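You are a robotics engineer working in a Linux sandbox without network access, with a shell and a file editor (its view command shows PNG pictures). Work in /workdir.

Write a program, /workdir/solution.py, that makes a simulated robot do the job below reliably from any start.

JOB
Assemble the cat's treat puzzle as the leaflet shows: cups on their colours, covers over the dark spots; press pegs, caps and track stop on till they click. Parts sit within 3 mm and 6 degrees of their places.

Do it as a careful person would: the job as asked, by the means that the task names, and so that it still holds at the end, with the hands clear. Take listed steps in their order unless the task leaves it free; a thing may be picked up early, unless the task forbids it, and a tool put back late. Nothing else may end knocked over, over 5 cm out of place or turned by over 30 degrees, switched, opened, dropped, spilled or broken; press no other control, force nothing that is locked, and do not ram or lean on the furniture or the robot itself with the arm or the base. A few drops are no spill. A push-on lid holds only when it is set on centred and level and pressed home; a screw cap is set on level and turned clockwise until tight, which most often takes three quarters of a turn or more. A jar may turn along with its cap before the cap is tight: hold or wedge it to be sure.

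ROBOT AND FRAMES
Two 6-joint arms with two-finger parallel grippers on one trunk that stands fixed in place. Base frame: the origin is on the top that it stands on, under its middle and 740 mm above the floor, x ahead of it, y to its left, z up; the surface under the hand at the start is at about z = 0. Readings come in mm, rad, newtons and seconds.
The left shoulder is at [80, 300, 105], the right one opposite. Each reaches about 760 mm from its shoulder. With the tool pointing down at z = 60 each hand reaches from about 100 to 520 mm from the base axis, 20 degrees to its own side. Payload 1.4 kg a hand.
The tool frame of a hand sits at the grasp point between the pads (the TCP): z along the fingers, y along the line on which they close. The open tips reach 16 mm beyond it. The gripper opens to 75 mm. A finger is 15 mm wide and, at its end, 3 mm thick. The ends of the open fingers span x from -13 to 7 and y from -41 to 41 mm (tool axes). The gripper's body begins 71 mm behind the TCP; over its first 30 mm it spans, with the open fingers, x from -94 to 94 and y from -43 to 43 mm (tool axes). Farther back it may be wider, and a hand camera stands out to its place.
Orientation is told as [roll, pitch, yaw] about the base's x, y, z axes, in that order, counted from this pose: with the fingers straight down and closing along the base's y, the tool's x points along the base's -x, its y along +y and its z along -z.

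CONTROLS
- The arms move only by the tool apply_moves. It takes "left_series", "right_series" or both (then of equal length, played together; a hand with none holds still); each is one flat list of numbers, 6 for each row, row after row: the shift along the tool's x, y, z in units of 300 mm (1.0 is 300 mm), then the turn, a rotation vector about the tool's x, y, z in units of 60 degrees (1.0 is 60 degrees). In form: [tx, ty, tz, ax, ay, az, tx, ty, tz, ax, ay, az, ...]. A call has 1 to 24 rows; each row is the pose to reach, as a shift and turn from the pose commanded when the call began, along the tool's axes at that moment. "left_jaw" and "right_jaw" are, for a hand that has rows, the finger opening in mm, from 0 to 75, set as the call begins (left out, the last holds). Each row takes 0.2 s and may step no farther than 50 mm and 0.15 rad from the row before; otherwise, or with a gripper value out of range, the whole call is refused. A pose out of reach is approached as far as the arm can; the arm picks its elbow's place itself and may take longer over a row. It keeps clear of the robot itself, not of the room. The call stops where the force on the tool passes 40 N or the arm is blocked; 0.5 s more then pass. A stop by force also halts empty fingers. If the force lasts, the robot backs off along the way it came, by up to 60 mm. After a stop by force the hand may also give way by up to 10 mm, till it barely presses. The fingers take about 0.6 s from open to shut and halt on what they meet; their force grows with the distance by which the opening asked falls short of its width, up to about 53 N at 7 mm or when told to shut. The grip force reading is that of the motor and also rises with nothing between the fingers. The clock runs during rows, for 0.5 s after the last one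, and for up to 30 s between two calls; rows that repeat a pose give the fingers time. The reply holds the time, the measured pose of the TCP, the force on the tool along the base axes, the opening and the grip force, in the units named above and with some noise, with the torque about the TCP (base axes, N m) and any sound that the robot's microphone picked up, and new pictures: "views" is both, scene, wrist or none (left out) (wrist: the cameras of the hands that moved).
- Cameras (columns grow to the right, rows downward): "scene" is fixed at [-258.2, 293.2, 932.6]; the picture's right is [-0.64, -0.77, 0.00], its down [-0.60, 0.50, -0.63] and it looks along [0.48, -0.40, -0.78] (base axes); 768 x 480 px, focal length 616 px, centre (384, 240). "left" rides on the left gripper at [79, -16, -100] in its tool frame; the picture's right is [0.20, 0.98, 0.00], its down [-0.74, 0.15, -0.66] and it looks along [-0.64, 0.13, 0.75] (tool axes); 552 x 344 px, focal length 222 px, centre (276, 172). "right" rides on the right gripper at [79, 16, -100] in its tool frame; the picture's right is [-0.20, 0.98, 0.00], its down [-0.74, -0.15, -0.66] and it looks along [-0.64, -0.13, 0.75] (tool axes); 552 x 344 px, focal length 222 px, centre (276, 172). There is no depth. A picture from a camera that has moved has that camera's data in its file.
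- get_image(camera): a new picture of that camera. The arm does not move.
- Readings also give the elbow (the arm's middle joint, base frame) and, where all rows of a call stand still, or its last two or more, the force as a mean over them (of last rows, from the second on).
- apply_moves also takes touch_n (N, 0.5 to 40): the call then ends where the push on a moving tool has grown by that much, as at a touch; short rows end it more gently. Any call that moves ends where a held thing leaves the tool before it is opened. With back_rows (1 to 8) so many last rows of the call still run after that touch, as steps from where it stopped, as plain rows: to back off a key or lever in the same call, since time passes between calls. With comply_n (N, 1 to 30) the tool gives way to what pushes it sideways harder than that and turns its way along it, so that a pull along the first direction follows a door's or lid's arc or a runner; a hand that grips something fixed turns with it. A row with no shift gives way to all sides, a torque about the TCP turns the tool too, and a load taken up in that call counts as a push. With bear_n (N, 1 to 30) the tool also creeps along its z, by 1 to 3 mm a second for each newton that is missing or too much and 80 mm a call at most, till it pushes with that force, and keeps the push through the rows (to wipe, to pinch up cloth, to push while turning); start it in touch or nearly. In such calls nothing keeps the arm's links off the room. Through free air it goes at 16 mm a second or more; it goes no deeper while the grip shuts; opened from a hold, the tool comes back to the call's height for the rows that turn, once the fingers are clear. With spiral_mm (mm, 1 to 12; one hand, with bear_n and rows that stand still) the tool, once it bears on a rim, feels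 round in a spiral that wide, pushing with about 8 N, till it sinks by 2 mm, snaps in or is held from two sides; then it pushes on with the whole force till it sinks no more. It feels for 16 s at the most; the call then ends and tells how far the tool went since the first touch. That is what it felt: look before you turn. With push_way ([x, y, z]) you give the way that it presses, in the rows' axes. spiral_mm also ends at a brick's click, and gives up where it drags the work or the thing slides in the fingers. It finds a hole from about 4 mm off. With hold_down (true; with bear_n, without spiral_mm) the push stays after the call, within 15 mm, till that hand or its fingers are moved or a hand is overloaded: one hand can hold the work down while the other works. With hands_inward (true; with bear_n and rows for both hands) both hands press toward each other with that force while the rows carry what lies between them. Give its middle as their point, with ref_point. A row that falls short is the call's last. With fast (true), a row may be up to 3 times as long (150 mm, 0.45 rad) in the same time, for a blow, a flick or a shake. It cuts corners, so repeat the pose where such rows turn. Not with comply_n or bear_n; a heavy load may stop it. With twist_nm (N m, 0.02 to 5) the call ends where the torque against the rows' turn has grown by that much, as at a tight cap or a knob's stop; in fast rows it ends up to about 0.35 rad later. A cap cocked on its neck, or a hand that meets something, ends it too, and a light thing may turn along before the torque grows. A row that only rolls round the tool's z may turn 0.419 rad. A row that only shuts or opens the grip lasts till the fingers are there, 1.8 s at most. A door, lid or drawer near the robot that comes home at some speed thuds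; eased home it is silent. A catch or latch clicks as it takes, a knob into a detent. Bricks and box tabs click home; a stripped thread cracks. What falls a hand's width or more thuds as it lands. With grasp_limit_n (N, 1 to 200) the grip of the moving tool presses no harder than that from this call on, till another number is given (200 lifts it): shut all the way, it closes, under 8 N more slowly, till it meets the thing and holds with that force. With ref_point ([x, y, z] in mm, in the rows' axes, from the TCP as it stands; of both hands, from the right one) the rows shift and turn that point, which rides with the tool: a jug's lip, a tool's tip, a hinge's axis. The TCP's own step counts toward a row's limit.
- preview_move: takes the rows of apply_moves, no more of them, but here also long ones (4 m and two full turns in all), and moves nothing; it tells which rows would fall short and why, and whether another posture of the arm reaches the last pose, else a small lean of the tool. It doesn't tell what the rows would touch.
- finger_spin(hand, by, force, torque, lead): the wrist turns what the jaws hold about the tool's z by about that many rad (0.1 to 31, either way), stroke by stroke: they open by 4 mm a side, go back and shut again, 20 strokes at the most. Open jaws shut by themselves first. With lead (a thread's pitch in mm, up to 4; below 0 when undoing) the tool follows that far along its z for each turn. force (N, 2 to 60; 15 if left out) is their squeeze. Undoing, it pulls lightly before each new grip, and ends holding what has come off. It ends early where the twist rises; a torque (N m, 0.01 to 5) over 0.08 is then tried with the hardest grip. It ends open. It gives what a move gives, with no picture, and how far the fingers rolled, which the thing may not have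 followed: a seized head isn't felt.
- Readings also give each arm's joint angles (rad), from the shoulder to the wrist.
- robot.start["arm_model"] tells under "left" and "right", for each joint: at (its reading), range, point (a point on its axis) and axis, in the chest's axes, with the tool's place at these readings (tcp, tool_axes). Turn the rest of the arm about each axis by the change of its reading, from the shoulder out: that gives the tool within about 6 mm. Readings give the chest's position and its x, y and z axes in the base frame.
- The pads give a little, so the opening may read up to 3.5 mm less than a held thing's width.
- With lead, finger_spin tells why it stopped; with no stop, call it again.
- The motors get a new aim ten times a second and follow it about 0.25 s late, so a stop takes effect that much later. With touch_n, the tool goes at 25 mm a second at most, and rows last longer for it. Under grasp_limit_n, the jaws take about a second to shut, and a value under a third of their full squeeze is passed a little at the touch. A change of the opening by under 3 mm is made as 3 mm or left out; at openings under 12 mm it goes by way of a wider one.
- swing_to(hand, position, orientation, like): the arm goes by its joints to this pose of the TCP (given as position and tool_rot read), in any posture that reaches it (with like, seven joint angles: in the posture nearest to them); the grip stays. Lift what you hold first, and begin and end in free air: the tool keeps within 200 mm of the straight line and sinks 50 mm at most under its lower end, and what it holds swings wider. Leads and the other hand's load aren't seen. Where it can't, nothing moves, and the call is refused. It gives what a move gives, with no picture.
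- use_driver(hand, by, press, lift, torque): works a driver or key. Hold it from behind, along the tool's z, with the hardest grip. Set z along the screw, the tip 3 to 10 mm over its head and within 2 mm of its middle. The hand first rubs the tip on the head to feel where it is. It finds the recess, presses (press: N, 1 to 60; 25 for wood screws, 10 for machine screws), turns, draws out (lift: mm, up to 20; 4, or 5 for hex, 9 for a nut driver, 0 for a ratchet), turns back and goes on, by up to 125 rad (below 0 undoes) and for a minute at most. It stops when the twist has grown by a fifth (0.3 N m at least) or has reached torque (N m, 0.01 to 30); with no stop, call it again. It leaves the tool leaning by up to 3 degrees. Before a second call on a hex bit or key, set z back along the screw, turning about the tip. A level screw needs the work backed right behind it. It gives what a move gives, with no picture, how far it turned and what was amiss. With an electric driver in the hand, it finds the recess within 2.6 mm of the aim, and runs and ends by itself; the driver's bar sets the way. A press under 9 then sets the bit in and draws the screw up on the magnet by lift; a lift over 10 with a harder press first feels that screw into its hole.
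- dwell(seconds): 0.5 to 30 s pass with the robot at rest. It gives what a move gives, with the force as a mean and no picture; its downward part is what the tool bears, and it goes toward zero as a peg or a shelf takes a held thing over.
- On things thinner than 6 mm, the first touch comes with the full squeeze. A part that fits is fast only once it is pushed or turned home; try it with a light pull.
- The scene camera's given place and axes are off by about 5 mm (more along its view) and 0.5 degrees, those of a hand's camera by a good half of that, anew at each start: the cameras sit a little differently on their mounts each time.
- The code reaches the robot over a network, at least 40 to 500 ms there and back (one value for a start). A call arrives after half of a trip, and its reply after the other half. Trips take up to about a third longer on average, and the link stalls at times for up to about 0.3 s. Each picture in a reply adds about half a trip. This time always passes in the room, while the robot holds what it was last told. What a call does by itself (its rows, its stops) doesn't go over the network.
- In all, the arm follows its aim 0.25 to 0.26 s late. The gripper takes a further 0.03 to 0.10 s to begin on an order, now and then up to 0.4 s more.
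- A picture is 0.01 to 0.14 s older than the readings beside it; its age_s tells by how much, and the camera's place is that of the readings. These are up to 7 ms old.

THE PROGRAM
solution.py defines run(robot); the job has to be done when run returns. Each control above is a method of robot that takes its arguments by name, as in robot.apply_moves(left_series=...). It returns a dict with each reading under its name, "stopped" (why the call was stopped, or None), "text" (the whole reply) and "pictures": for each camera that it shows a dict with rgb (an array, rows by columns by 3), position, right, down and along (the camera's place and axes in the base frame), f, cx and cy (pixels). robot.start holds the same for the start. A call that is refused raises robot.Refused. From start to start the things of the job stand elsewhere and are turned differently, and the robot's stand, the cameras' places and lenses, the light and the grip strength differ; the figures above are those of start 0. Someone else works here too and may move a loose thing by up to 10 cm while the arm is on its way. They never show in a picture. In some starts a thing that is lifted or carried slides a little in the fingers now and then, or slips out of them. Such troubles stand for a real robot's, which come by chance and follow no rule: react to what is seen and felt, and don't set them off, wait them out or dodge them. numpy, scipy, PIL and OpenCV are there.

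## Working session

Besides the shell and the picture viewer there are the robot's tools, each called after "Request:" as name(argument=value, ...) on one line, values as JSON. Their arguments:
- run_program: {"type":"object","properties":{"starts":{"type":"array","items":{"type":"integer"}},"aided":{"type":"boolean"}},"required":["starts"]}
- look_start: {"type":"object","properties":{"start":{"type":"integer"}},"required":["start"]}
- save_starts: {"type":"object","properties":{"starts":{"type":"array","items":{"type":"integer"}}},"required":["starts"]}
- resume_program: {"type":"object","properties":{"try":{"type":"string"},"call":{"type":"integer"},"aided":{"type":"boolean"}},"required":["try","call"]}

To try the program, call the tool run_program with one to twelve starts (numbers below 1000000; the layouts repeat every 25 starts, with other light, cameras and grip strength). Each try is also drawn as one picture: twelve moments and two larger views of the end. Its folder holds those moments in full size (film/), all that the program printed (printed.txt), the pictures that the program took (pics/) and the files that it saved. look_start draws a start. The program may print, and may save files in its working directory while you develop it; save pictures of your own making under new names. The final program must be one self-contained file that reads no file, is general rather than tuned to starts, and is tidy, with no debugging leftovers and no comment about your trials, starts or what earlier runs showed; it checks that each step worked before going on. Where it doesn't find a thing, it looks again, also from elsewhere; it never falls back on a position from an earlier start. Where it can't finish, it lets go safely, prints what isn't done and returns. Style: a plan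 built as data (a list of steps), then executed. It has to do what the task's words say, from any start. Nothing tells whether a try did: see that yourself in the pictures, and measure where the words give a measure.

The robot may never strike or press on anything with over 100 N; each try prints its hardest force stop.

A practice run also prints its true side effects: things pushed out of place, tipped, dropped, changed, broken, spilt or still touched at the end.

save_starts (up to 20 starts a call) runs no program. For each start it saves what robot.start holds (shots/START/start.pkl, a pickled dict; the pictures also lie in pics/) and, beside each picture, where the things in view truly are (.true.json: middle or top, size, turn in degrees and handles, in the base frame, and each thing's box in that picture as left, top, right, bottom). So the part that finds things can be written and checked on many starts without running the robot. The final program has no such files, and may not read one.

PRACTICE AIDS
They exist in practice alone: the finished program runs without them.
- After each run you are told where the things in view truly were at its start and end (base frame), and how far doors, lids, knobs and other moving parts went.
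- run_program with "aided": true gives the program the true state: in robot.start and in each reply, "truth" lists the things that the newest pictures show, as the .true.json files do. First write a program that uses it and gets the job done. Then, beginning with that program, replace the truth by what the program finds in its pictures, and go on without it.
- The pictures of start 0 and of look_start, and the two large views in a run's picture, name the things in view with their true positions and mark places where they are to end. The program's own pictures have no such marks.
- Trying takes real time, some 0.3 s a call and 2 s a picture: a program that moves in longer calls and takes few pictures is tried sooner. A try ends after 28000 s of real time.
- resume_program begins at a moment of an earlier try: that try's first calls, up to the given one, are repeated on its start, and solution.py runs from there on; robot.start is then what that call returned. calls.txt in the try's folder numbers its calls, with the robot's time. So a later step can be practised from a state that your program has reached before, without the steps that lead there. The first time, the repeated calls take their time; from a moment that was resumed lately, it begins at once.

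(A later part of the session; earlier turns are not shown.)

```bash
cd /workdir/src; cat arm.py find.py
```

```text
from models import *

# ---------------------------------------------------------------- where the hands really are, and moving them
HANDS = ("left", "right")
PLAY = np.array([3.3, 0.6, 0.3, 0.5, 0.6, 1.5]) / 1000  # half the backlash of each joint
STICTION = np.array([4.5, 9.0, 8.5, 6.0, 7.0, 7.5]) / 1000  # how far each joint trails its command
STIFFNESS = np.array([80.0, 80.0, 80.0, 40.0, 10.0, 10.0]) * 1000  # N mm per rad


def read_pose(reply, hand):
    return pose(reply[hand + "_position"], Rotation.from_euler("xyz", reply[hand + "_tool_rot"]).as_matrix() @ DOWN)


def gravity(hand, q):
    """The moment of the arm's weight about each joint, in rough units."""
    shoulder, elbow, knuckle, t = arm_frames(hand, np.asarray(q)[..., None, :] + np.r_[np.zeros((1, 6)), np.eye(6) * 1e-4])
    heights = (0.75 * shoulder + 1.25 * elbow + knuckle)[..., 2] + t[..., 2, :] @ (0.4 * np.r_[-TCP_FROM_WRIST, 1] + (-32, 0, -80, 0.8))
    return (heights[..., :1] - heights[..., 1:]) * 100


def jacobian(hand, q, point):
    """How a point that rides with the tool shifts, and the tool turns, for each joint (base axes)."""
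    t = forward(hand, q + np.r_[np.zeros((1, 6)), np.eye(6) * 1e-5])
    places = t[:, :3] @ np.r_[point, 1]
    return np.c_[places[1:] - places[0], Rotation.from_matrix(t[1:, :3, :3] @ t[0, :3, :3].T).as_rotvec()].T * 1e5


class Gauge:
    """A Kalman filter for what the readings leave out, learnt from pictures of the board and of the fingers.

    For each hand: joint offsets, sag, backlash, a remainder that fades as the arm moves, the camera's mount and the arm's footing.
    Last come the board's x, y and yaw."""

    LOCAL = 0.0014

    def __init__(self, start):
        self.mounts = {hand: inv(read_pose(start, hand)) @ Picture(start["pictures"][hand]).place for hand in HANDS}
        means = [np.r_[0, 2, -11, 0, 0, 0, 0, 0.55, 2.5, 7.5, -2.5, 0, PLAY * 1000, np.zeros(15), 4.5 * side, -12, 0] / 1000 for side in (1, -1)]
        spread = np.r_[0.015, 0.008, 0.014, [0.04] * 3, 1e-6, 0.0003, 0.0005, 0.003, 0.003, 1e-6, 0.0004 + PLAY / 5, [self.LOCAL] * 6,
                       [3.0] * 3, [0.006] * 3, 20, 20, 10, 0.005, 0.004, 1e-6]
        self.x, self.cov = np.r_[means[0], means[1], 0, 0, 0], np.diag(np.r_[spread, spread, 10, 10, 0.04] ** 2)
        for hand, base in ARM_BASE.items():
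            places = block((200, 300, 400), base[1] * np.array([0, 0.5, 1, 1.5]), (40,))
            q = joints_for(hand, pose(places, DOWN))

            def middle(x):
                tools = [self.tool(hand, read + self.error(hand, gravity(hand, read), 0, x), x) for read in q]
                return pose(np.mean(tools, 0)[..., :3, 3])

            self.learn_place(middle, np.eye(3), places.mean(0), 2.5)

    def terms(self, hand, x=None):
        x = self.x if x is None else x
        return [x[..., k:k + 6] for k in 36 * HANDS.index(hand) + 6 * np.arange(6)]

    def error(self, hand, load, slack, x=None):
        offset, sag, play, local, _, _ = self.terms(hand, x)
        return offset + sag * load - play * slack + local

    def mount(self, hand, x=None):
        return self.mounts[hand] @ twist(self.terms(hand, x)[4])

    def footing(self, hand, x=None):
        base = np.r_[ARM_BASE[hand], 0]
        return pose(base) @ twist(self.terms(hand, x)[5]) @ pose(-base)

    def frames(self, hand, q):
        """The true shoulder, elbow and wrist points and the true tool pose at the true joint angles q."""
        footing, (*points, tool) = self.footing(hand), arm_frames(hand, q)
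        return [carry(footing, p) for p in points] + [footing @ tool]

    def tool(self, hand, q, x=None):
        return self.footing(hand, x) @ forward(hand, q)

    def joints(self, hand, tool):
        return joints_for(hand, inv(self.footing(hand)) @ tool)

    def board(self, x=None):
        x = self.x if x is None else x
        return pose(x[..., -3:] * (1, 1, 0) + (0, 0, BOARD_TOP), rot(2, x[..., -1]))

    def set_board(self, x, y, yaw):
        self.x[-3:] = x, y, yaw
        self.cov[-3:], self.cov[:, -3:] = 0, 0
        self.cov[-3:, -3:] = np.diag([10.0, 10.0, 0.04]) ** 2

    def loosen_board(self, by):
        self.cov[-3:, -3:] += np.diag([by, by, by / 150]) ** 2

    def moved(self, hand, turned):
        """Let the local remainder fade after the joints have turned by that much."""
        keep = np.exp(-(turned + 0.3 * turned.max() + 0.004) / 0.5)
        k = 36 * HANDS.index(hand) + 18 + np.arange(6)
        self.x[k] *= keep
        self.cov[k] *= keep[:, None]
        self.cov[:, k] *= keep
        self.cov[k, k] += self.LOCAL ** 2 * (1 - keep ** 2)

    def expect(self, model, x=None):
        """The pose that a model of the state gives, and its slope."""
        x = self.x if x is None else x
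        t = model(x)
        near = inv(t) @ model(x + np.eye(len(x)) * 1e-5)
        return t, np.c_[near[:, :3, 3], Rotation.from_matrix(near[:, :3, :3]).as_rotvec()].T * 1e5

    def learn(self, model, guess, spread, fit):
        """Take in an outline fit that began at `guess` with the covariance `spread`."""
        told = np.linalg.inv(fit.cov) - np.linalg.inv(spread)
        pull = np.linalg.solve(spread, untwist(inv(guess) @ fit.t))
        prior, x = np.linalg.inv(self.cov), self.x
        for _ in range(3 if np.linalg.norm(fit.t[:3, 3] - guess[:3, 3]) > 2 else 1):
            t, slope = self.expect(model, x)
            info = prior + slope.T @ told @ slope
            x = x + np.linalg.solve(info, slope.T @ (pull - told @ untwist(inv(fit.t) @ t)) - prior @ (x - self.x))
        cov = np.linalg.inv(info)
        self.x, self.cov = x, (cov + cov.T) / 2

    def learn_place(self, model, axes, values, noise):
        """Take in where the point that the model gives lies along these axes."""
        t, slope = self.expect(model)
        h = axes @ t[:3, :3] @ slope[:3]
        gain = self.cov @ h.T @ np.linalg.inv(h @ self.cov @ h.T + np.eye(len(h)) * noise ** 2)
        self.x, self.cov = self.x + gain @ (values - axes @ t[:3, 3]), self.cov - gain @ h @ self.cov


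class Stance:
    """An arm's readings at one moment, and its true poses then, as the gauge's state x tells them."""

    def __init__(self, gauge, hand, read, slack):
        self.gauge, self.hand, self.read, self.slack, self.load = gauge, hand, read, slack, gravity(hand, read)

    def joints(self, x=None):
        return self.read + self.gauge.error(self.hand, self.load, self.slack, x)

    def tool(self, x=None):
        return self.gauge.tool(self.hand, self.joints(x), x)

    def camera(self, x=None):
        return self.tool(x) @ self.gauge.mount(self.hand, x)


class Arm:
    """One arm, moved along paths of true joint angles; makes up for sag, friction and backlash."""

    def __init__(self, robot, hand, gauge):
        self.robot, self.hand, self.gauge = robot, hand, gauge
        self.read = joints_for(hand, read_pose(robot.start, hand))
        self.slack = np.zeros(6)
        self.aim = self.read + self.droop(self.read)
        self.lag = np.c_[np.zeros(6), STICTION]
        self.lag_cov = np.tile(np.diag([0.004, 0.002]) ** 2, (6, 1, 1))
        self.opening = self.jaw = robot.start[hand + "_opening"]
        self.reply, self.halted, self.synced = robot.start, False, False
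        self.wrist_trail, self.clicks = np.array([0.004, 0.006]), 0

    def droop(self, q):
        return gravity(self.hand, q) * (0, 0, 0.0035, 0, -0.015, 0) + (0, 0, -0.02, 0, 0, 0)

    @property
    def q(self):
        return self.stance().joints()

    @property
    def tool(self):
        return self.stance().tool()

    def stance(self):
        return Stance(self.gauge, self.hand, self.read.copy(), self.slack.copy())

    def centred(self):
        """The commands that leave every joint where it is, furthest from slipping either way."""
        return self.read + self.droop(self.read) + self.lag[:, 0]

    def sync(self):
        """Rows count from the last commanded pose, which is unknown at first and after a stop: command one outright."""
        aim = self.centred()
        t = forward(self.hand, aim)
        try:
            reply = self.robot.swing_to(hand=self.hand, position=t[:3, 3].tolist(), like=self.reply[self.hand + "_joint angles"],
                                        orientation=Rotation.from_matrix(t[:3, :3] @ DOWN).as_euler("xyz").tolist())
        except self.robot.Refused:
            return
        self.take(reply, [aim], False)
        self.synced = not reply["stopped"]

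    def commands(self, path):
        """Joint commands that drag the joints along a path of true angles."""
        load = gravity(self.hand, path)
        centre, band = self.lag.T
        slack, at, trail = self.slack, self.q, self.aim - self.read - self.droop(self.read) - centre
        out = []
        for q, droop, weight in zip(path, self.droop(path), load):
            go = np.abs(q - at) > 0.0005
            slack, trail = np.where(go, np.sign(q - at), slack), np.where(go, np.sign(q - at) * band, trail)
            at = np.where(go, q, at)
            out.append(at - self.gauge.error(self.hand, weight, slack) + droop + centre + trail)
        return np.array(out)

    def send(self, aims, jaw=None, look=False, free=True, **options):
        """Play joint commands as rows, in as many calls as that takes; a stop ends it."""
        aims = self.within_limits(np.asarray(aims))
        self.jaw = self.jaw if jaw is None else float(np.clip(jaw, 0, 75))
        for first in range(0, len(aims), 24):
            batch = aims[first:first + 24]
            rows = [untwist(t) / np.repeat([300, np.pi / 3], 3) for t in inv(forward(self.hand, self.aim)) @ forward(self.hand, batch)]
            asked = {self.hand + "_series": np.ravel(rows).tolist(), **options}
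            if jaw is not None and first == 0:
                asked[self.hand + "_jaw"] = self.jaw
            if look and first + 24 >= len(aims):
                asked["views"] = "wrist"
            reply = self.robot.apply_moves(**asked)
            self.halted = bool(reply["stopped"]) or "out of reach" in reply["text"]
            self.take(reply, batch, free and not self.halted)
            if self.halted:
                self.aim, self.synced = self.centred(), False
                break

    def within_limits(self, aims):
        """The same commands with rows put in between where a step would be too long."""
        out = [self.aim]
        for aim in aims:
            step = untwist(inv(forward(self.hand, out[-1])) @ forward(self.hand, aim))
            count = int(max(np.linalg.norm(step[:3]) / 48, np.linalg.norm(step[3:]) / 0.144)) + 1
            out += list(np.linspace(out[-1], aim, count + 1)[1:])
        return np.array(out[1:])

    def take(self, reply, aims, free):
        """Follow the backlash through the rows, and learn how the joints trail their commands."""
        read = joints_for(self.hand, read_pose(reply, self.hand))
        self.clicks += "snap" in reply["text"] or "click" in reply["text"]
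        centre, band = self.lag.T
        at, heading, turned = self.read, np.zeros(6), np.zeros(6)
        pulled = aims - self.droop(aims) - centre if free else []
        for k, aim in enumerate(list(pulled) + [read]):
            now = np.clip(at, aim - band, aim + band) if k < len(pulled) else read
            if k < len(pulled):
                heading = np.where(np.abs(now - at) > 0.0003, np.sign(now - at), heading)
            if k != len(pulled) - 1:
                self.slack = np.clip(self.slack + (now - at) / PLAY, -1, 1)
                turned, at = turned + np.abs(now - at), now
        self.gauge.moved(self.hand, turned)
        self.lag_cov[:, 0, 0] += 0.0003 ** 2 + np.minimum(turned.max(), 0.5) * 0.002 ** 2
        trail = aims[-1] - read - self.droop(read)
        for j in np.flatnonzero(heading * self.synced):
            h = np.array([1, heading[j]])
            gain = self.lag_cov[j] @ h / (h @ self.lag_cov[j] @ h + (STICTION[j] / 3) ** 2)
            self.lag[j] += gain * np.clip(trail[j] - h @ self.lag[j], -0.02, 0.02)
            self.lag_cov[j] -= np.outer(gain, h @ self.lag_cov[j]) - np.diag([0, 0.0002 ** 2])
        self.lag[:, 1] = np.clip(self.lag[:, 1], STICTION / 3, STICTION * 2)
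        self.aim, self.read, self.reply, self.opening = aims[-1], read, reply, reply[self.hand + "_opening"]

    def paced(self, path, speed):
        """Rows along a dense path: `speed` mm a row at the most, easing in and out."""
        path = np.r_[[self.q], path]
        t = forward(self.hand, path)
        turns = Rotation.from_matrix(np.swapaxes(t[:-1, :3, :3], 1, 2) @ t[1:, :3, :3]).magnitude()
        steps = np.maximum(np.linalg.norm(np.diff(t[:, :3, 3], axis=0), axis=1), np.maximum(turns, np.abs(np.diff(path, axis=0)).max(1) * 0.6) * 320)
        along = np.r_[0, np.cumsum(steps + 1e-9)]
        count = int(along[-1] / speed + 1.6)
        pace = np.minimum(np.minimum(np.arange(count) + 1, 2 * (count - np.arange(count)) - 1), 3.0 if count > 2 else 1.5)
        pace[-1] = min(pace[-1], 1)
        marks = np.cumsum(pace) / pace.sum() * along[-1]
        return np.stack([np.interp(marks, along, column) for column in path.T], -1)

    def follow(self, path, speed=42, rest=0, **options):
        aims = self.commands(self.paced(path, speed))
        self.send(np.r_[aims, np.tile(aims[-1], (rest, 1))], **options)

    def line(self, target, start=None):
        """True joint angles along the straight way to a tool pose."""
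        start = self.tool if start is None else start
        turn = Rotation.from_matrix(start[:3, :3].T @ target[:3, :3]).as_rotvec()
        share = np.linspace(0, 1, int(np.linalg.norm(target[:3, 3] - start[:3, 3]) / 8 + np.linalg.norm(turn) * 20) + 2)[1:, None]
        return self.gauge.joints(self.hand, pose(start[:3, 3] + share * (target - start)[:3, 3], start[:3, :3] @ Rotation.from_rotvec(share * turn).as_matrix()))

    def stay(self, rows=1, **options):
        self.send(np.tile(self.centred(), (rows, 1)), free=False, **options)

    def miss(self, target, point):
        """How far a point that rides with the tool is from its place at the target pose, and the turn that is missing."""
        now = self.tool
        return np.r_[carry(target, point) - carry(now, point), Rotation.from_matrix(target[:3, :3] @ now[:3, :3].T).as_rotvec()]

    def nudge(self, target, point, rows=2, **options):
        """One short move that takes the point to its place at the target pose; the wrist rests if it can."""
        q, miss = self.q, self.miss(target, point)
        slope = jacobian(self.hand, q, point)
        step = np.linalg.solve(slope, miss)
        step[3:] *= np.abs(step[3:]) > 0.007
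        step[:3] = np.linalg.solve(slope[:3, :3], miss[:3] - slope[:3, 3:] @ step[3:])
        self.send(self.commands(q + step * np.minimum(np.arange(1, rows + 1) / max(rows - 1, 1), 1)[:, None]), **options)

    def settle(self, target, point, within=0.4, tries=4, **options):
        """Nudge the point until it is there; gives the distance that is left."""
        for _ in range(tries):
            miss = self.miss(target, point)
            if np.linalg.norm(miss[:3]) < within and np.linalg.norm(miss[3:]) < 0.015:
                break
            self.nudge(target, point, **options)
            if self.halted:
                break
        return np.linalg.norm(self.miss(target, point)[:3])

    def trim(self, point, place, within=0.4, tries=5):
        """With two wrist joints alone, shift a point of the tool till a dip of the shoulder would take it through `place`."""
        for _ in range(tries):
            slope, miss = jacobian(self.hand, self.q, point)[:3], place - carry(self.tool, point)
            step = np.linalg.solve(slope[:, [3, 4, 1]], miss)[:2]
            off = np.abs(step) * np.linalg.norm(slope[:, 3:5], axis=0) > within
            if not off.any():
                break
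            back, on = self.centred(), self.centred()
            back[3:5] += off * (step - 0.011 - self.lag[3:5, 1])
            on[3:5] += off * (step + self.wrist_trail)
            wanted = self.read[3:5] + step
            self.send([back, back, on], free=False)
            self.wrist_trail += 0.3 * off * np.clip(wanted - self.read[3:5], -0.006, 0.006)

    def dip(self, point, by, **options):
        """Lower a point of the tool with the shoulder alone; a negative amount raises it."""
        turn = np.eye(6)[1] * -by / jacobian(self.hand, self.q, point)[2, 1]
        self.send(self.centred() + np.sign(turn) * self.lag[:, 1] + turn * np.array([[0.25], [0.65], [1]]), free=False, **options)
from arm import *

# ---------------------------------------------------------------- finding the board and the leaflet
BOARD = board_shapes()


def plan_view(picture, camera, xs, ys, height):
    """What the picture shows of a level plane, on a grid: colours, and whether each point is in sight."""
    seen_at = carry(inv(camera), np.stack(np.meshgrid(xs, ys, [height], indexing="ij"), -1)[:, :, 0].reshape(-1, 3))
    pixels = picture.project(seen_at).reshape(len(xs), len(ys), 2)
    return picture.sample(pixels), picture.inside(pixels) & (seen_at[:, 2] > 8).reshape(pixels.shape[:2]) & (picture.at(picture.hidden, pixels) == 0)


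def match_board(picture, camera, yaws):
    """Score, x, y and yaw of the best match of the board's colours, seen from above."""
    cell = 4.0
    xs, ys = np.arange(-150, 800, cell), np.arange(-750, 750, cell)
    rgb, seen = plan_view(picture, camera, xs, ys, BOARD_TOP)
    hsv = hsv_of(rgb)
    maps = {colour: (likeness(hsv, colour) * seen).astype(np.float32) for colour in (*WELLS, "wood", "white")}
    grid = np.stack(np.meshgrid(*[np.arange(-56, 57) * cell] * 2, indexing="ij"), -1)
    best = (-1.0, 0.0, 0.0, 0.0)
    for yaw in yaws:
        u, v = np.moveaxis(grid @ rot(2, yaw)[:2, :2], -1, 0)
        outside = np.maximum(np.abs(u) - 180, np.abs(v) - 100)
        rails = (np.abs(np.abs(v - TRACK) - 21) < 8) & (np.abs(u + 88) < 88)
        stamps = {colour: np.abs(np.hypot(u - at[0], v - at[1]) - 22) < 7 for colour, at in WELLS.items()}
        wood = (outside < 0) & ~rails & ~sum(np.hypot(u - at[0], v - at[1]) < 28 for at in WELLS.values()).astype(bool)
        rim = (outside > 6) & (outside < 22)
        stamps = {colour: stamp / stamp.sum() for colour, stamp in stamps.items()}
        stamps["white"], stamps["wood"] = rails / rails.sum() - 0.7 * wood / wood.sum(), 3 * wood / wood.sum() - 1.5 * rim / rim.sum()
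        score = sum(cv2.matchTemplate(maps[colour], stamp.astype(np.float32), cv2.TM_CCORR) for colour, stamp in stamps.items()) / 8
        i, j = np.unravel_index(score.argmax(), score.shape)
        best = max(best, (float(score[i, j]), xs[i + 56], ys[j + 56], yaw))
    return best


LEAFLET = np.array([[int(c) for c in row] for row in """
    0111122212122222121111122223 0121012222122222231111121222 1000012200012421111232111242 0000000100111111232122343222
    0154200001354312455434555542 1667763113454434444444445554 0025763124444413445432346554 1000110111234411123431113454
    2110014300112321111332111242 1232101111001111111111011122 2455532125410001110123244111 2445443344443200343224465211
    2344443102343113334444344311 1113444100011002334344333101 2243244100420000024555433000 1022000004876310016888777640
    1046610156667775115778777740 1344431135676777515777777740 1134442000136775114666777750 1111221101011341114444666620
    """.split()], float)  # how dark the print is, in squares of 15 mm


def match_leaflet(views, board_y):
    """The pose of the middle of the leaflet's lower edge, from (picture, camera) pairs, and how well the print matches there."""
    up, across = np.meshgrid(292.5 - 15 * np.arange(20), 202.5 - 15 * np.arange(28), indexing="ij")
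    sheet = np.stack([up * np.cos(deg(62)), across, up * np.sin(deg(62))], -1).reshape(-1, 3)
    best = np.array([540.0, board_y, 0.0])
    for steps, counts, blur in (((14, 14, 0.09), (6, 16, 4), 9), ((5, 5, 0.03), (4, 4, 4), 5), ((2, 2, 0.01), (3, 3, 3), 5)):
        tries = best + block(*[np.arange(-n, n + 1) * step for step, n in zip(steps, counts)])
        points = carry(pose(tries * (1, 1, 0), rot(2, tries[:, 2])), sheet).astype(np.float32)
        score, weight = np.zeros(len(tries)), 0.0
        for picture, camera in views:
            sigma = blur * picture.f / np.linalg.norm(camera[:3, 3] - (best[0] + 70, best[1], 130))
            dark = cv2.GaussianBlur(1 - picture.rgb[..., 2], (0, 0), sigma)
            pixels = picture.project(carry(inv(camera), points))
            seen = picture.inside(pixels) & (picture.at(picture.hidden, pixels) == 0)
            count = seen.sum(1, keepdims=True) + 1e-6
            a, b = [(v - (v * seen).sum(1, keepdims=True) / count) * seen for v in (picture.at(dark, pixels), LEAFLET.ravel())]
            score += (a * b).sum(1) / np.sqrt((a * a).sum(1) * (b * b).sum(1) + 1e-6) * count[:, 0]
            weight += count[:, 0]
        best = tries[(score / np.sqrt(weight + 200)).argmax()]
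    return pose(best * (1, 1, 0), rot(2, best[2])), (score / (weight + 100)).max()
```

```bash
cd /workdir/src; cat world.py spot.py room.py
```

```text
from find import *

# ---------------------------------------------------------------- what is known of the table
PARKED = np.array([0.0, -0.35, 1.25, 1.2, 0.0, 0.0])
KINDS = {  # where the fingers hold it, its width there, its length, the squeeze (N), and how many turns look alike
    "slider": ((0, 0, 20), 18, 32, 200, 2), "stop": ((0, 0, 28), 20, 42, 200, 24), "cover": ((44, 0, 15.5), 13.6, 26, 200, 1),
    "cap": ((0, 0, 8), 22, 18, 200, 24), "peg": ((0, 0, 25), 16.6, 37, 200, 24), "cup": ((0, 0, 33), 44, 44, 18, 24)}


class Part:
    """A part: its pose `t` in the base frame, or in the board's frame once it is mounted."""

    def __init__(self, kind, colour, t=None):
        self.kind, self.colour, self.t = kind, colour, t
        self.shapes = part_shapes(kind, colour)
        self.points = np.concatenate([s.points for s in self.shapes])
        grip, self.width, self.length, self.squeeze, self.symmetry = KINDS[kind]
        self.grip, self.round = np.array(grip, float), self.symmetry == 24
        self.mounted = self.lost = False

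    def middle(self):
        return carry(self.t, self.points.mean(0))

    def resting(self, place, yaw, tilt, level=0.0):
        """Its pose on a level surface with the grip point over `place`, tipped by `tilt` toward `yaw`."""
        axes = rot(2, yaw) @ rot(1, tilt)
        height = level - ((self.points - self.grip) @ rot(1, tilt)[2]).min()
        place = np.asarray(place, float)[..., :2]
        return pose(np.concatenate([place, np.full(place.shape[:-1] + (1,), height)], -1) - axes @ self.grip, axes)

    def rests(self, fallen, level):
        """The poses in which it may lie on a level surface."""
        lying = {"peg": 94, "stop": 90}.get(self.kind)
        tilts = (0, lying or 90, 180) if fallen else (0, lying) if lying else (0,)
        turns = {tilt: 24 if tilt % 180 else 24 // self.symmetry for tilt in tilts}
        return [self.resting((0, 0), k * np.pi / 12, deg(tilt), level) for tilt, count in turns.items() for k in range(count)]


def in_own_axes(t, shift, turn):
    """A covariance in the pose's own axes, from standard deviations along and about the outer axes."""
    axes = np.kron(np.eye(2), t[:3, :3])
    return axes.T @ np.diag(np.r_[np.broadcast_to(shift, 3), np.broadcast_to(turn, 3)] ** 2) @ axes


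class World:
    def __init__(self, robot):
        self.robot = robot
        self.gauge = Gauge(robot.start)
        self.arms = {hand: Arm(robot, hand, self.gauge) for hand in HANDS}
        self.parts = []
        self.leaflet = []

    def loose(self, colour=None):
        return [part for part in self.parts if not part.mounted and colour in (None, part.colour)]

    def leaflet_bodies(self):
        """The leaning leaflet as steps, with a margin."""
        return [carry(t, block((z * 0.53 - 22, 200), (-222, 222), (z + 10,))) for z in range(0, 270, 10) for t in self.leaflet]

    def level_at(self, place):
        """The height of the surface at a place: the board's top or the table."""
        return BOARD_TOP * (np.abs(carry(inv(self.gauge.board()), place)[:2]) < (180, 100)).all()

    def gripper_mask(self, picture, hand, opening):
        tool = inv(self.gauge.mount(hand))
        return cv2.dilate(picture.cover([carry(tool, s.points) for s in gripper_shapes(opening)]), np.ones((5, 5), np.uint8))

    def picture(self, arm, held=()):
        """The hand's newest picture, with the gripper and what it holds masked out."""
        if arm.hand not in arm.reply["pictures"]:
            arm.stay(look=True)
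        picture = Picture(arm.reply["pictures"][arm.hand])
        picture.stance = arm.stance()
        tool = inv(self.gauge.mount(arm.hand))
        picture.gripper = self.gripper_mask(picture, arm.hand, arm.opening)
        picture.hidden = cv2.dilate(picture.gripper | picture.cover([carry(tool, points) for points in held]), np.ones((7, 7), np.uint8))
        return picture

    def sight_fingers(self, arm, picture):
        """Learn where the camera sits from where it sees the fingers."""
        def model(x):
            return inv(self.gauge.mount(arm.hand, x))

        guess, slope = self.gauge.expect(model)
        spread = slope @ self.gauge.cov @ slope.T
        fit = fit_outline(picture, gripper_shapes(arm.opening), guess, spread, (10, 6, 4, 2.5, 2), hidden=0 * picture.hidden, noise=2.5)
        if fit.share > 0.55:
            self.gauge.learn(model, guess, spread, fit)
        return fit

    def fit_board(self, picture, reach=0):
        """Fit the board's outline in a hand's picture; with a reach (pixels), it may lie that far off."""
        def model(x):
            return inv(picture.stance.camera(x)) @ self.gauge.board(x)

        shapes = BOARD + [Shape(carry(p.t, s.points), p.colour, weight=0) for p in self.parts if p.mounted for s in p.shapes]
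        guess, slope = self.gauge.expect(model)
        spread = slope @ self.gauge.cov @ slope.T
        if reach == np.inf:
            camera = picture.stance.camera()
            _, x, y, yaw = match_board(picture, camera, self.gauge.x[-1] + deg(np.arange(-12, 13, 3)))
            fit = fit_outline(picture, shapes, guess, spread, (12, 9, 6, 4, 2.5, 2), inv(camera) @ pose((x, y, BOARD_TOP), rot(2, yaw)))
        elif reach:
            start = slide_onto_edges(picture, shapes, guess, reach, turns=deg([-4, -2, 0, 2, 4]))
            fit = fit_outline(picture, shapes, guess, spread, (9, 6, 4, 2.5, 2), start)
        else:
            fit = fit_outline(picture, shapes, guess, spread)
        fit.lesson, fit.trusted = (model, guess, spread), fit.agree >= 60 and fit.share > 0.45
        return fit

    def sight_board(self, picture, reach=0):
        fit = self.fit_board(picture, reach)
        if fit.trusted:
            self.gauge.learn(*fit.lesson, fit)
        return fit

    def sight_part(self, picture, part, t, shift, turn, reach=0):
        """Fit a part near the pose t (base frame), given how far off that may be."""
        def model(x):
            return inv(picture.stance.camera(x)) @ t

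        guess, slope = self.gauge.expect(model)
        spread = slope @ self.gauge.cov @ slope.T + in_own_axes(t, shift, turn)
        start = slide_onto_edges(picture, part.shapes, guess, reach, picture.gripper) if reach else guess
        fit = fit_outline(picture, part.shapes, guess, spread, (5, 3, 2, 2), start, picture.gripper)
        fit.pose = picture.stance.camera() @ fit.t
        return fit
from world import *

# ---------------------------------------------------------------- spotting loose parts
KIND_OF = {"teal": "slider", "black": "stop", "purple": "cover", "white": "cap", "orange": "peg", **dict.fromkeys(WELLS, "cup")}


def rod(a, b, radius):
    """A box round the line from a to b: its pose and half sizes."""
    along = unit(np.subtract(b, a) + 1e-6)
    across = unit(np.cross(along, (0.3, 0.9, 0.1)))
    return pose(np.add(a, b) / 2, np.c_[across, np.cross(along, across), along]), (radius, radius, np.linalg.norm(np.subtract(b, a)) / 2 + radius / 2)


def scenery(world, hand, q):
    """Boxes round the robot and the leaflet."""
    boxes = [rod((28, 0, 0), (-112, 0, 400), 32), rod((0, 0, 0), (0, 0, 60), 52)]
    boxes += [(t @ pose(rotation=rot(1, deg(28))) @ pose((0, 0, 150)), (7, 215, 154)) for t in world.leaflet]
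    for name, base in ARM_BASE.items():
        shoulder, elbow, knuckle, tool = world.gauge.frames(name, q if name == hand else PARKED)
        boxes += [(pose((*base, 0)), (43, 106, 12)), rod((*base, 20), (*base, 110), 52), rod(shoulder, elbow, 45), rod(elbow, knuckle, 50)]
        if name != hand:
            boxes.append(rod(knuckle, tool[:3, 3], 95))
    return boxes


def behind(picture, camera, boxes):
    """Which pixels look at one of the boxes."""
    rays = picture.rays(np.stack(np.meshgrid(np.arange(0.5, picture.width, 2), np.arange(0.5, picture.height, 2)), -1)).astype(np.float32)
    hit = np.zeros(rays.shape[:2], bool)
    for t, half in boxes:
        local = inv(t) @ camera
        ways = rays @ local[:3, :3].T.astype(np.float32) + 1e-9
        ends = [(side * np.array(half) - local[:3, 3]).astype(np.float32) / ways for side in (-1, 1)]
        hit |= np.maximum(np.minimum(*ends).max(-1), 0) < np.maximum(*ends).min(-1)
    return cv2.resize(hit.astype(np.uint8), (picture.width, picture.height), interpolation=cv2.INTER_NEAREST)


def on_plane(picture, camera, pixel, height):
    way = camera[:3, :3] @ picture.rays(pixel)
    return camera[:3, 3] + way * (height - camera[2, 3]) / min(way[2], -1e-3)


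def colour_mask(picture, colour, hidden):
    """The pixels that may belong to a part of this colour; white and black are judged against their surroundings."""
    if colour not in ("white", "black"):
        return (likeness(picture.hsv, colour) > 0.4) & (hidden == 0)
    value = picture.hsv[..., 2]
    grey = cv2.inpaint(cv2.resize((value * 255).astype(np.uint8), None, fx=0.25, fy=0.25), hidden[::4, ::4], 2, cv2.INPAINT_TELEA)
    ratio = value * 255 / (cv2.resize(cv2.medianBlur(grey, 25), value.shape[::-1]) + 1.0)
    if colour == "white":
        mask = (ratio > 1.1) & (picture.hsv[..., 1] < 0.33)
    else:
        mask = (ratio < 0.55) & (picture.hsv[..., 1] * value < 0.1)
    return cv2.morphologyEx((mask & (hidden == 0)).astype(np.uint8), cv2.MORPH_OPEN, np.ones((3, 3), np.uint8)) > 0


def overlap(picture, part, seen_at, blob, hidden, corner):
    """How well the part's shadow image covers a blob in a window, and how far the blob's middle lies from its middle."""
    drawn = np.zeros(blob.shape, np.uint8)
    for shape in part.shapes:
        if shape.solid:
            pixels = picture.hull(carry(seen_at, shape.points))[1] - corner
            cv2.fillConvexPoly(drawn, np.round(pixels * 8).astype(np.int32), 1, shift=3)
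    whole = drawn.sum()
    drawn = (drawn > 0) & (hidden == 0)
    if drawn.sum() < max(0.45 * whole, 8):
        return 0.0, np.zeros(2)
    return (drawn & blob).sum() / (drawn | blob).sum(), (np.argwhere(blob).mean(0) - np.argwhere(drawn).mean(0))[::-1]


def spot(world, picture, colours, fallen=False):
    """The loose parts of these colours that a picture shows; with `fallen`, in any way of lying and on the board too."""
    camera, board = picture.stance.camera(), world.gauge.board()
    boxes = scenery(world, picture.stance.hand, picture.stance.joints())
    if fallen:
        alike = [s.points for s in BOARD if s.colour in colours or (s.colour == "brown" and "black" in colours)]
        alike += [carry(p.t, s.points) for p in world.parts if p.mounted for s in p.shapes]
        hidden = cv2.dilate(picture.cover([carry(inv(camera) @ board, points) for points in alike]), np.ones((3, 3), np.uint8))
    else:
        hidden = behind(picture, camera, [(board @ pose((0, 0, -14)), (184, 104, 18)), (board @ pose((-88, TRACK, 5)), (94, 32, 8))])
    hidden = np.pad(((hidden | picture.hidden | behind(picture, camera, boxes)) > 0).astype(np.uint8), 60, constant_values=1)
    found = []
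    for colour in colours:
        mask = colour_mask(picture, colour, hidden[60:-60, 60:-60])
        count, labels, stats, middles = cv2.connectedComponentsWithStats(cv2.morphologyEx(mask.astype(np.uint8), cv2.MORPH_CLOSE, np.ones((3, 3), np.uint8)))
        labels = np.pad(labels, 60)
        for n in range(1, count):
            part = Part(KIND_OF[colour], colour)
            level = world.level_at(on_plane(picture, camera, middles[n], BOARD_TOP + 12)) if fallen else 0.0
            place = on_plane(picture, camera, middles[n], level + 12)
            far = np.linalg.norm(place - camera[:3, 3])
            scale = picture.f / carry(inv(camera), place)[2]
            size = stats[n, 4] / scale ** 2 / np.ptp(part.points, axis=0)[[0, 2]].prod()
            if not (far < 520 and camera[2, 3] - level > 0.33 * far and -60 < place[0] < 725 and 0.2 < size < 4 and stats[n, 4] > 30):
                continue
            corner, pad = stats[n, :2], min(int(25 * scale), 60)
            window = np.s_[corner[1] + 60 - pad:corner[1] + 60 + stats[n, 3] + pad, corner[0] + 60 - pad:corner[0] + 60 + stats[n, 2] + pad]
            blob, tries = labels[window] == n, []
            for t in part.rests(fallen, level):
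                pixel = middles[n]
                for _ in range(2):
                    middle = carry(t, part.points).mean(0)
                    t = shifted(t, on_plane(picture, camera, pixel, middle[2]) - middle)
                    score, off = overlap(picture, part, inv(camera) @ t, blob, hidden[window], corner - pad)
                    pixel = pixel + off
                tries.append((score, t))
            tries.sort(key=lambda o: -o[0])
            fits = [world.sight_part(picture, part, t, (5, 5, 0.3), (0.003, 0.003, 0.2)) for score, t in tries[:4] if score > max(0.4, tries[0][0] - 0.1)]
            if fits:
                fit = max(fits, key=lambda f: f.agree * f.share)
                match = overlap(picture, part, fit.t, blob, hidden[window], corner - pad)[0]
                part.t, part.far, part.worth = fit.pose, far, ramp(match, 0.3 if part.kind == "cup" else 0.4, 0.8) * ramp(fit.share, 0.3, 0.8)
                found.append(part)
    return found


def tally(sightings, colour, others):
    """Gather the sightings of one colour into parts, the surest first, leaving out those where another part lies."""
    groups = []
    for part in sorted((p for p in sightings if p.colour == colour), key=lambda p: -p.worth):
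        near = [g for g in groups if np.linalg.norm(g[0].middle() - part.middle()) < 22]
        if near:
            near[0].append(part)
        elif all(np.linalg.norm(p.middle() - part.middle()) > (p.width + part.width) * 0.55 for p in others):
            groups.append([part])
    parts = []
    for group in groups:
        weights = np.array([(p.worth + 0.01) / p.far ** 2 for p in group])
        axes = np.array([p.t[:3, 2 if p.round else 0] for p in group])
        best = group[(((axes @ axes.T > 0.95) + np.eye(len(group)) / 9) @ weights).argmax()]
        part = Part(best.kind, colour, shifted(best.t, (np.average([p.middle() for p in group], 0, weights) - best.middle()) * (1, 1, 0)))
        part.worth = sum(p.worth for p in group)
        parts.append(part)
    return sorted(parts, key=lambda p: -p.worth)
from spot import *

# ---------------------------------------------------------------- keeping clear of things
SPREAD = np.array([2.0, 8.0, 22.0, 42.0, 60.0])  # how far the height map is widened for each size of ball


def hand_balls(hand, opening, held=()):
    """The hand and what it holds as balls in the tool's frame: x, y, z, radius, size class."""
    balls = []
    for z, near, far, outer in [(16, 4.5, -4.5, 2.7), (10, 5.4, -9.7, 3.7), (4, 5.6, -14.7, 4.8), (-8, 4.7, -25.8, 7.2),
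                                (-19, 4.8, -37, 11.4), (-31, 4.9, -50, 16), (-46, 4.5, -70, 23), (-61, 3.9, -92, 26)]:
        for x in np.linspace(near, far, 2 + int((near - far) / 17)):
            balls += [(x, side * (opening / 2 + outer), z, 0 if z > 0 else 2, 0 if z > 0 else 1) for side in (-1, 1)]
    balls += [(x, y, -82, 19, 2) for x in (-78, -44, -12) for y in (-36, 0, 36)]
    side = -1 if hand == "left" else 1
    balls += [(84, 19 * side, -111, 19, 2), (40, 10 * side, -112, 12, 2), (-44, 0, -128, 34, 3), (-44, 0, -166, 38, 3)]
    for points in held:
        balls += [(*points[k], 0, 1) for k in np.unique((points @ np.r_[np.eye(3), block(*[(-1, 1)] * 3), -np.eye(3)].T).argmax(0))]
    return np.array(balls)


def from_segment(points, a, b):
    along = b - a
    share = np.clip(((points - a) * along).sum(-1) / ((along * along).sum(-1) + 1e-9), 0, 1)
    return np.linalg.norm(points - a - share[..., None] * along, axis=-1)


class Room:
    """A height map of the table with all that stands on it, but for one part."""

    CELL, LOW, SIZE = 2.0, np.array([-300.0, -1100.0]), (560, 1100)

    def __init__(self, world, without=None, floor=0):
        self.gauge = world.gauge
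        board = world.gauge.board()
        bodies = [carry(board, s.points) for s in BOARD] + world.leaflet_bodies()
        bodies += [lathe([(55, 0), (55, 20)]), lathe([(40, 0), (40, 100)])]
        for hand, (x, y) in ARM_BASE.items():
            plate = block((x - 39, x + 43), (y - 98, y + 98), (0, 60))
            bodies += [plate, carry(self.gauge.footing(hand), plate)]
        for part in world.parts:
            if part is not without and not part.lost:
                bodies += [carry(board @ part.t if part.mounted else part.t, s.points) for s in part.shapes]
        heights = np.full(self.SIZE, 255, np.uint8)
        self.paint(heights, block((-260, 745), (min(board[1, 3] - 740, -420), max(board[1, 3] + 740, 420)), (floor,)))
        for points in sorted(bodies, key=lambda p: p[:, 2].max()):
            if points[:, 2].max() > floor:
                self.paint(heights, points)
        discs = [cv2.getStructuringElement(cv2.MORPH_ELLIPSE, (int(2 * r / self.CELL) + 1,) * 2) for r in SPREAD]
        self.maps = np.array([cv2.dilate(heights, disc) for disc in discs]).astype(np.int16)
        self.maps[self.maps == 255] = 2000

    def paint(self, heights, points):
        corners = cv2.convexHull(np.round((points[:, :2] - self.LOW)[:, ::-1] / self.CELL).astype(np.int32))
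        cv2.fillConvexPoly(heights, corners, int(np.clip(np.round(points[:, 2].max()), 0, 255)))

    def height(self, points, size):
        cells = np.clip(np.round((points[..., :2] - self.LOW) / self.CELL).astype(int), 0, np.array(self.SIZE) - 1)
        return self.maps[size, cells[..., 0], cells[..., 1]]

    def clearance(self, hand, q, balls):
        """For postures q (n, 6): the height above things straight below, the same for things nearby, and the gap to the robot."""
        shoulder, elbow, knuckle, tool = self.gauge.frames(hand, q)
        base = carry(self.gauge.footing(hand), (*ARM_BASE[hand], 105))
        wrist = tool[:, :3, 3] - tool[:, :3, :3] @ TCP_FROM_WRIST
        inward = np.cross(np.cross((0, 0, 1), unit(shoulder - base)), unit(wrist - knuckle))
        links = np.stack([wrist - 58 * inward, knuckle, 0.7 * knuckle + 0.3 * elbow, 0.35 * knuckle + 0.65 * elbow, elbow], 1)
        points = np.concatenate([carry(tool, balls[:, :3]), links], 1).astype(np.float32)
        radii, sizes = np.r_[balls[:, 3], [40] * 5], np.r_[balls[:, 4], [3] * 5].astype(int)
        bottoms = points[..., 2] - radii
        near = self.height(points, sizes + 1)
        *joints, other = self.gauge.frames(HANDS[1 - HANDS.index(hand)], PARKED)
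        joints.append(other[:3, 3])
        rods = [(np.array([28.0, 0, 0]), np.array([-112.0, 0, 400]), 25)] + [(a, b, 75) for a, b in zip(joints, joints[1:])]
        gap = np.full(len(q), 60.0)
        for a, b, radius in rods:
            close = from_segment(points[:, -7:], a, b).min(1) < radius + 260
            gap[close] = np.minimum(gap[close], (from_segment(points[close], a, b) - radii).min(1) - radius)
        close = from_segment(tool[:, :3, 3], shoulder, elbow) < 290
        own = np.minimum(from_segment(points[close, :-4], shoulder[close, None], elbow[close, None]) - 42,
                         np.linalg.norm(points[close, :-4] - base, axis=-1) - 68)
        gap[close] = np.minimum(gap[close], (own - radii[:-4]).min(1))
        return (bottoms - self.height(points, sizes)).min(1), np.where((near > 3) | (sizes > 0), bottoms - near, 99).min(1), gap

    def posture_costs(self, hand, tools, balls, rise=40):
        """The cost of working at each tool pose and coming down onto it from above; infinite where that can't be done."""
        low, high = self.gauge.joints(hand, tools), self.gauge.joints(hand, shifted(tools, (0, 0, rise)))
        margin = np.minimum(joint_margin(low), joint_margin(high))
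        costs = np.full(len(tools), np.inf)
        can = np.flatnonzero((margin > 0.05) & (np.abs(high - low).max(-1, initial=0, where=margin[:, None] > 0) < 0.7))
        if len(can):
            below, nearby, gap = self.clearance(hand, low[can], balls)
            gap = np.minimum(gap, self.clearance(hand, high[can], balls[::3])[2])
            cost = 3 * ramp(margin[can], 0.2, 0.05) + 3 * ramp(nearby, 6, -10) + 5 * ramp(gap, 22, 5)
            costs[can] = np.where((below > -0.5) & (gap > 5), cost, np.inf)
        return costs

    def route(self, hand, start, goal, balls):
        """A joint path from start to goal that keeps clear, as low and short as it can be; None if there is none."""
        def raised(q, by):
            up = joints_for(hand, shifted(forward(hand, q), (0, 0, by)))
            return np.clip(up, JOINT_LOW + 0.05, JOINT_HIGH - 0.05) if np.isfinite(up).all() else q - (0, by / 600, 0, 0, 0, 0)

        ways = [[raised(start, a), raised(goal, b)] for a, b in ((0, 0), (25, 25), (50, 10), (10, 50), (55, 55), (90, 90), (140, 140), (200, 200))]
        for lean, elbow in ((0.1, 1.4), (-0.2, 1.3), (0.5, 0.9)):
            high = [np.array([q[0], lean, elbow, 1.3, 0, q[5]]) for q in (start, goal)]
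            ways += [[raised(start, by), *vias, raised(goal, by)] for by in (10, 70) for vias in (high, [np.mean(high, 0)])]
        best = (np.inf, None)
        for way in ways:
            stops = [start, *way, goal]
            path = np.concatenate([np.linspace(a, b, 2 + int((np.abs(b - a) * (1, 1, 1, 0.6, 0.5, 0.3)).max() / 0.025))[1:] for a, b in zip(stops, stops[1:])])
            if len(path) < best[0]:
                below, nearby, gap = self.clearance(hand, path, balls)
                lowest = (self.gauge.tool(hand, path)[:, 2] @ np.c_[balls[:, :3], np.ones(len(balls))].T - balls[:, 3]).min(1)
                cost = len(path) + (8 * ramp(nearby, 16, -5) + 12 * ramp(below, 16, 0) + 4 * ramp(gap, 25, 5) + 2 * ramp(lowest, 62, 45)).sum()
                if below.min() > min(1, below[0] - 1) and gap.min() > min(4, gap[0] - 1) and cost < best[0]:
                    best = (cost, path)
        return best[1]
```

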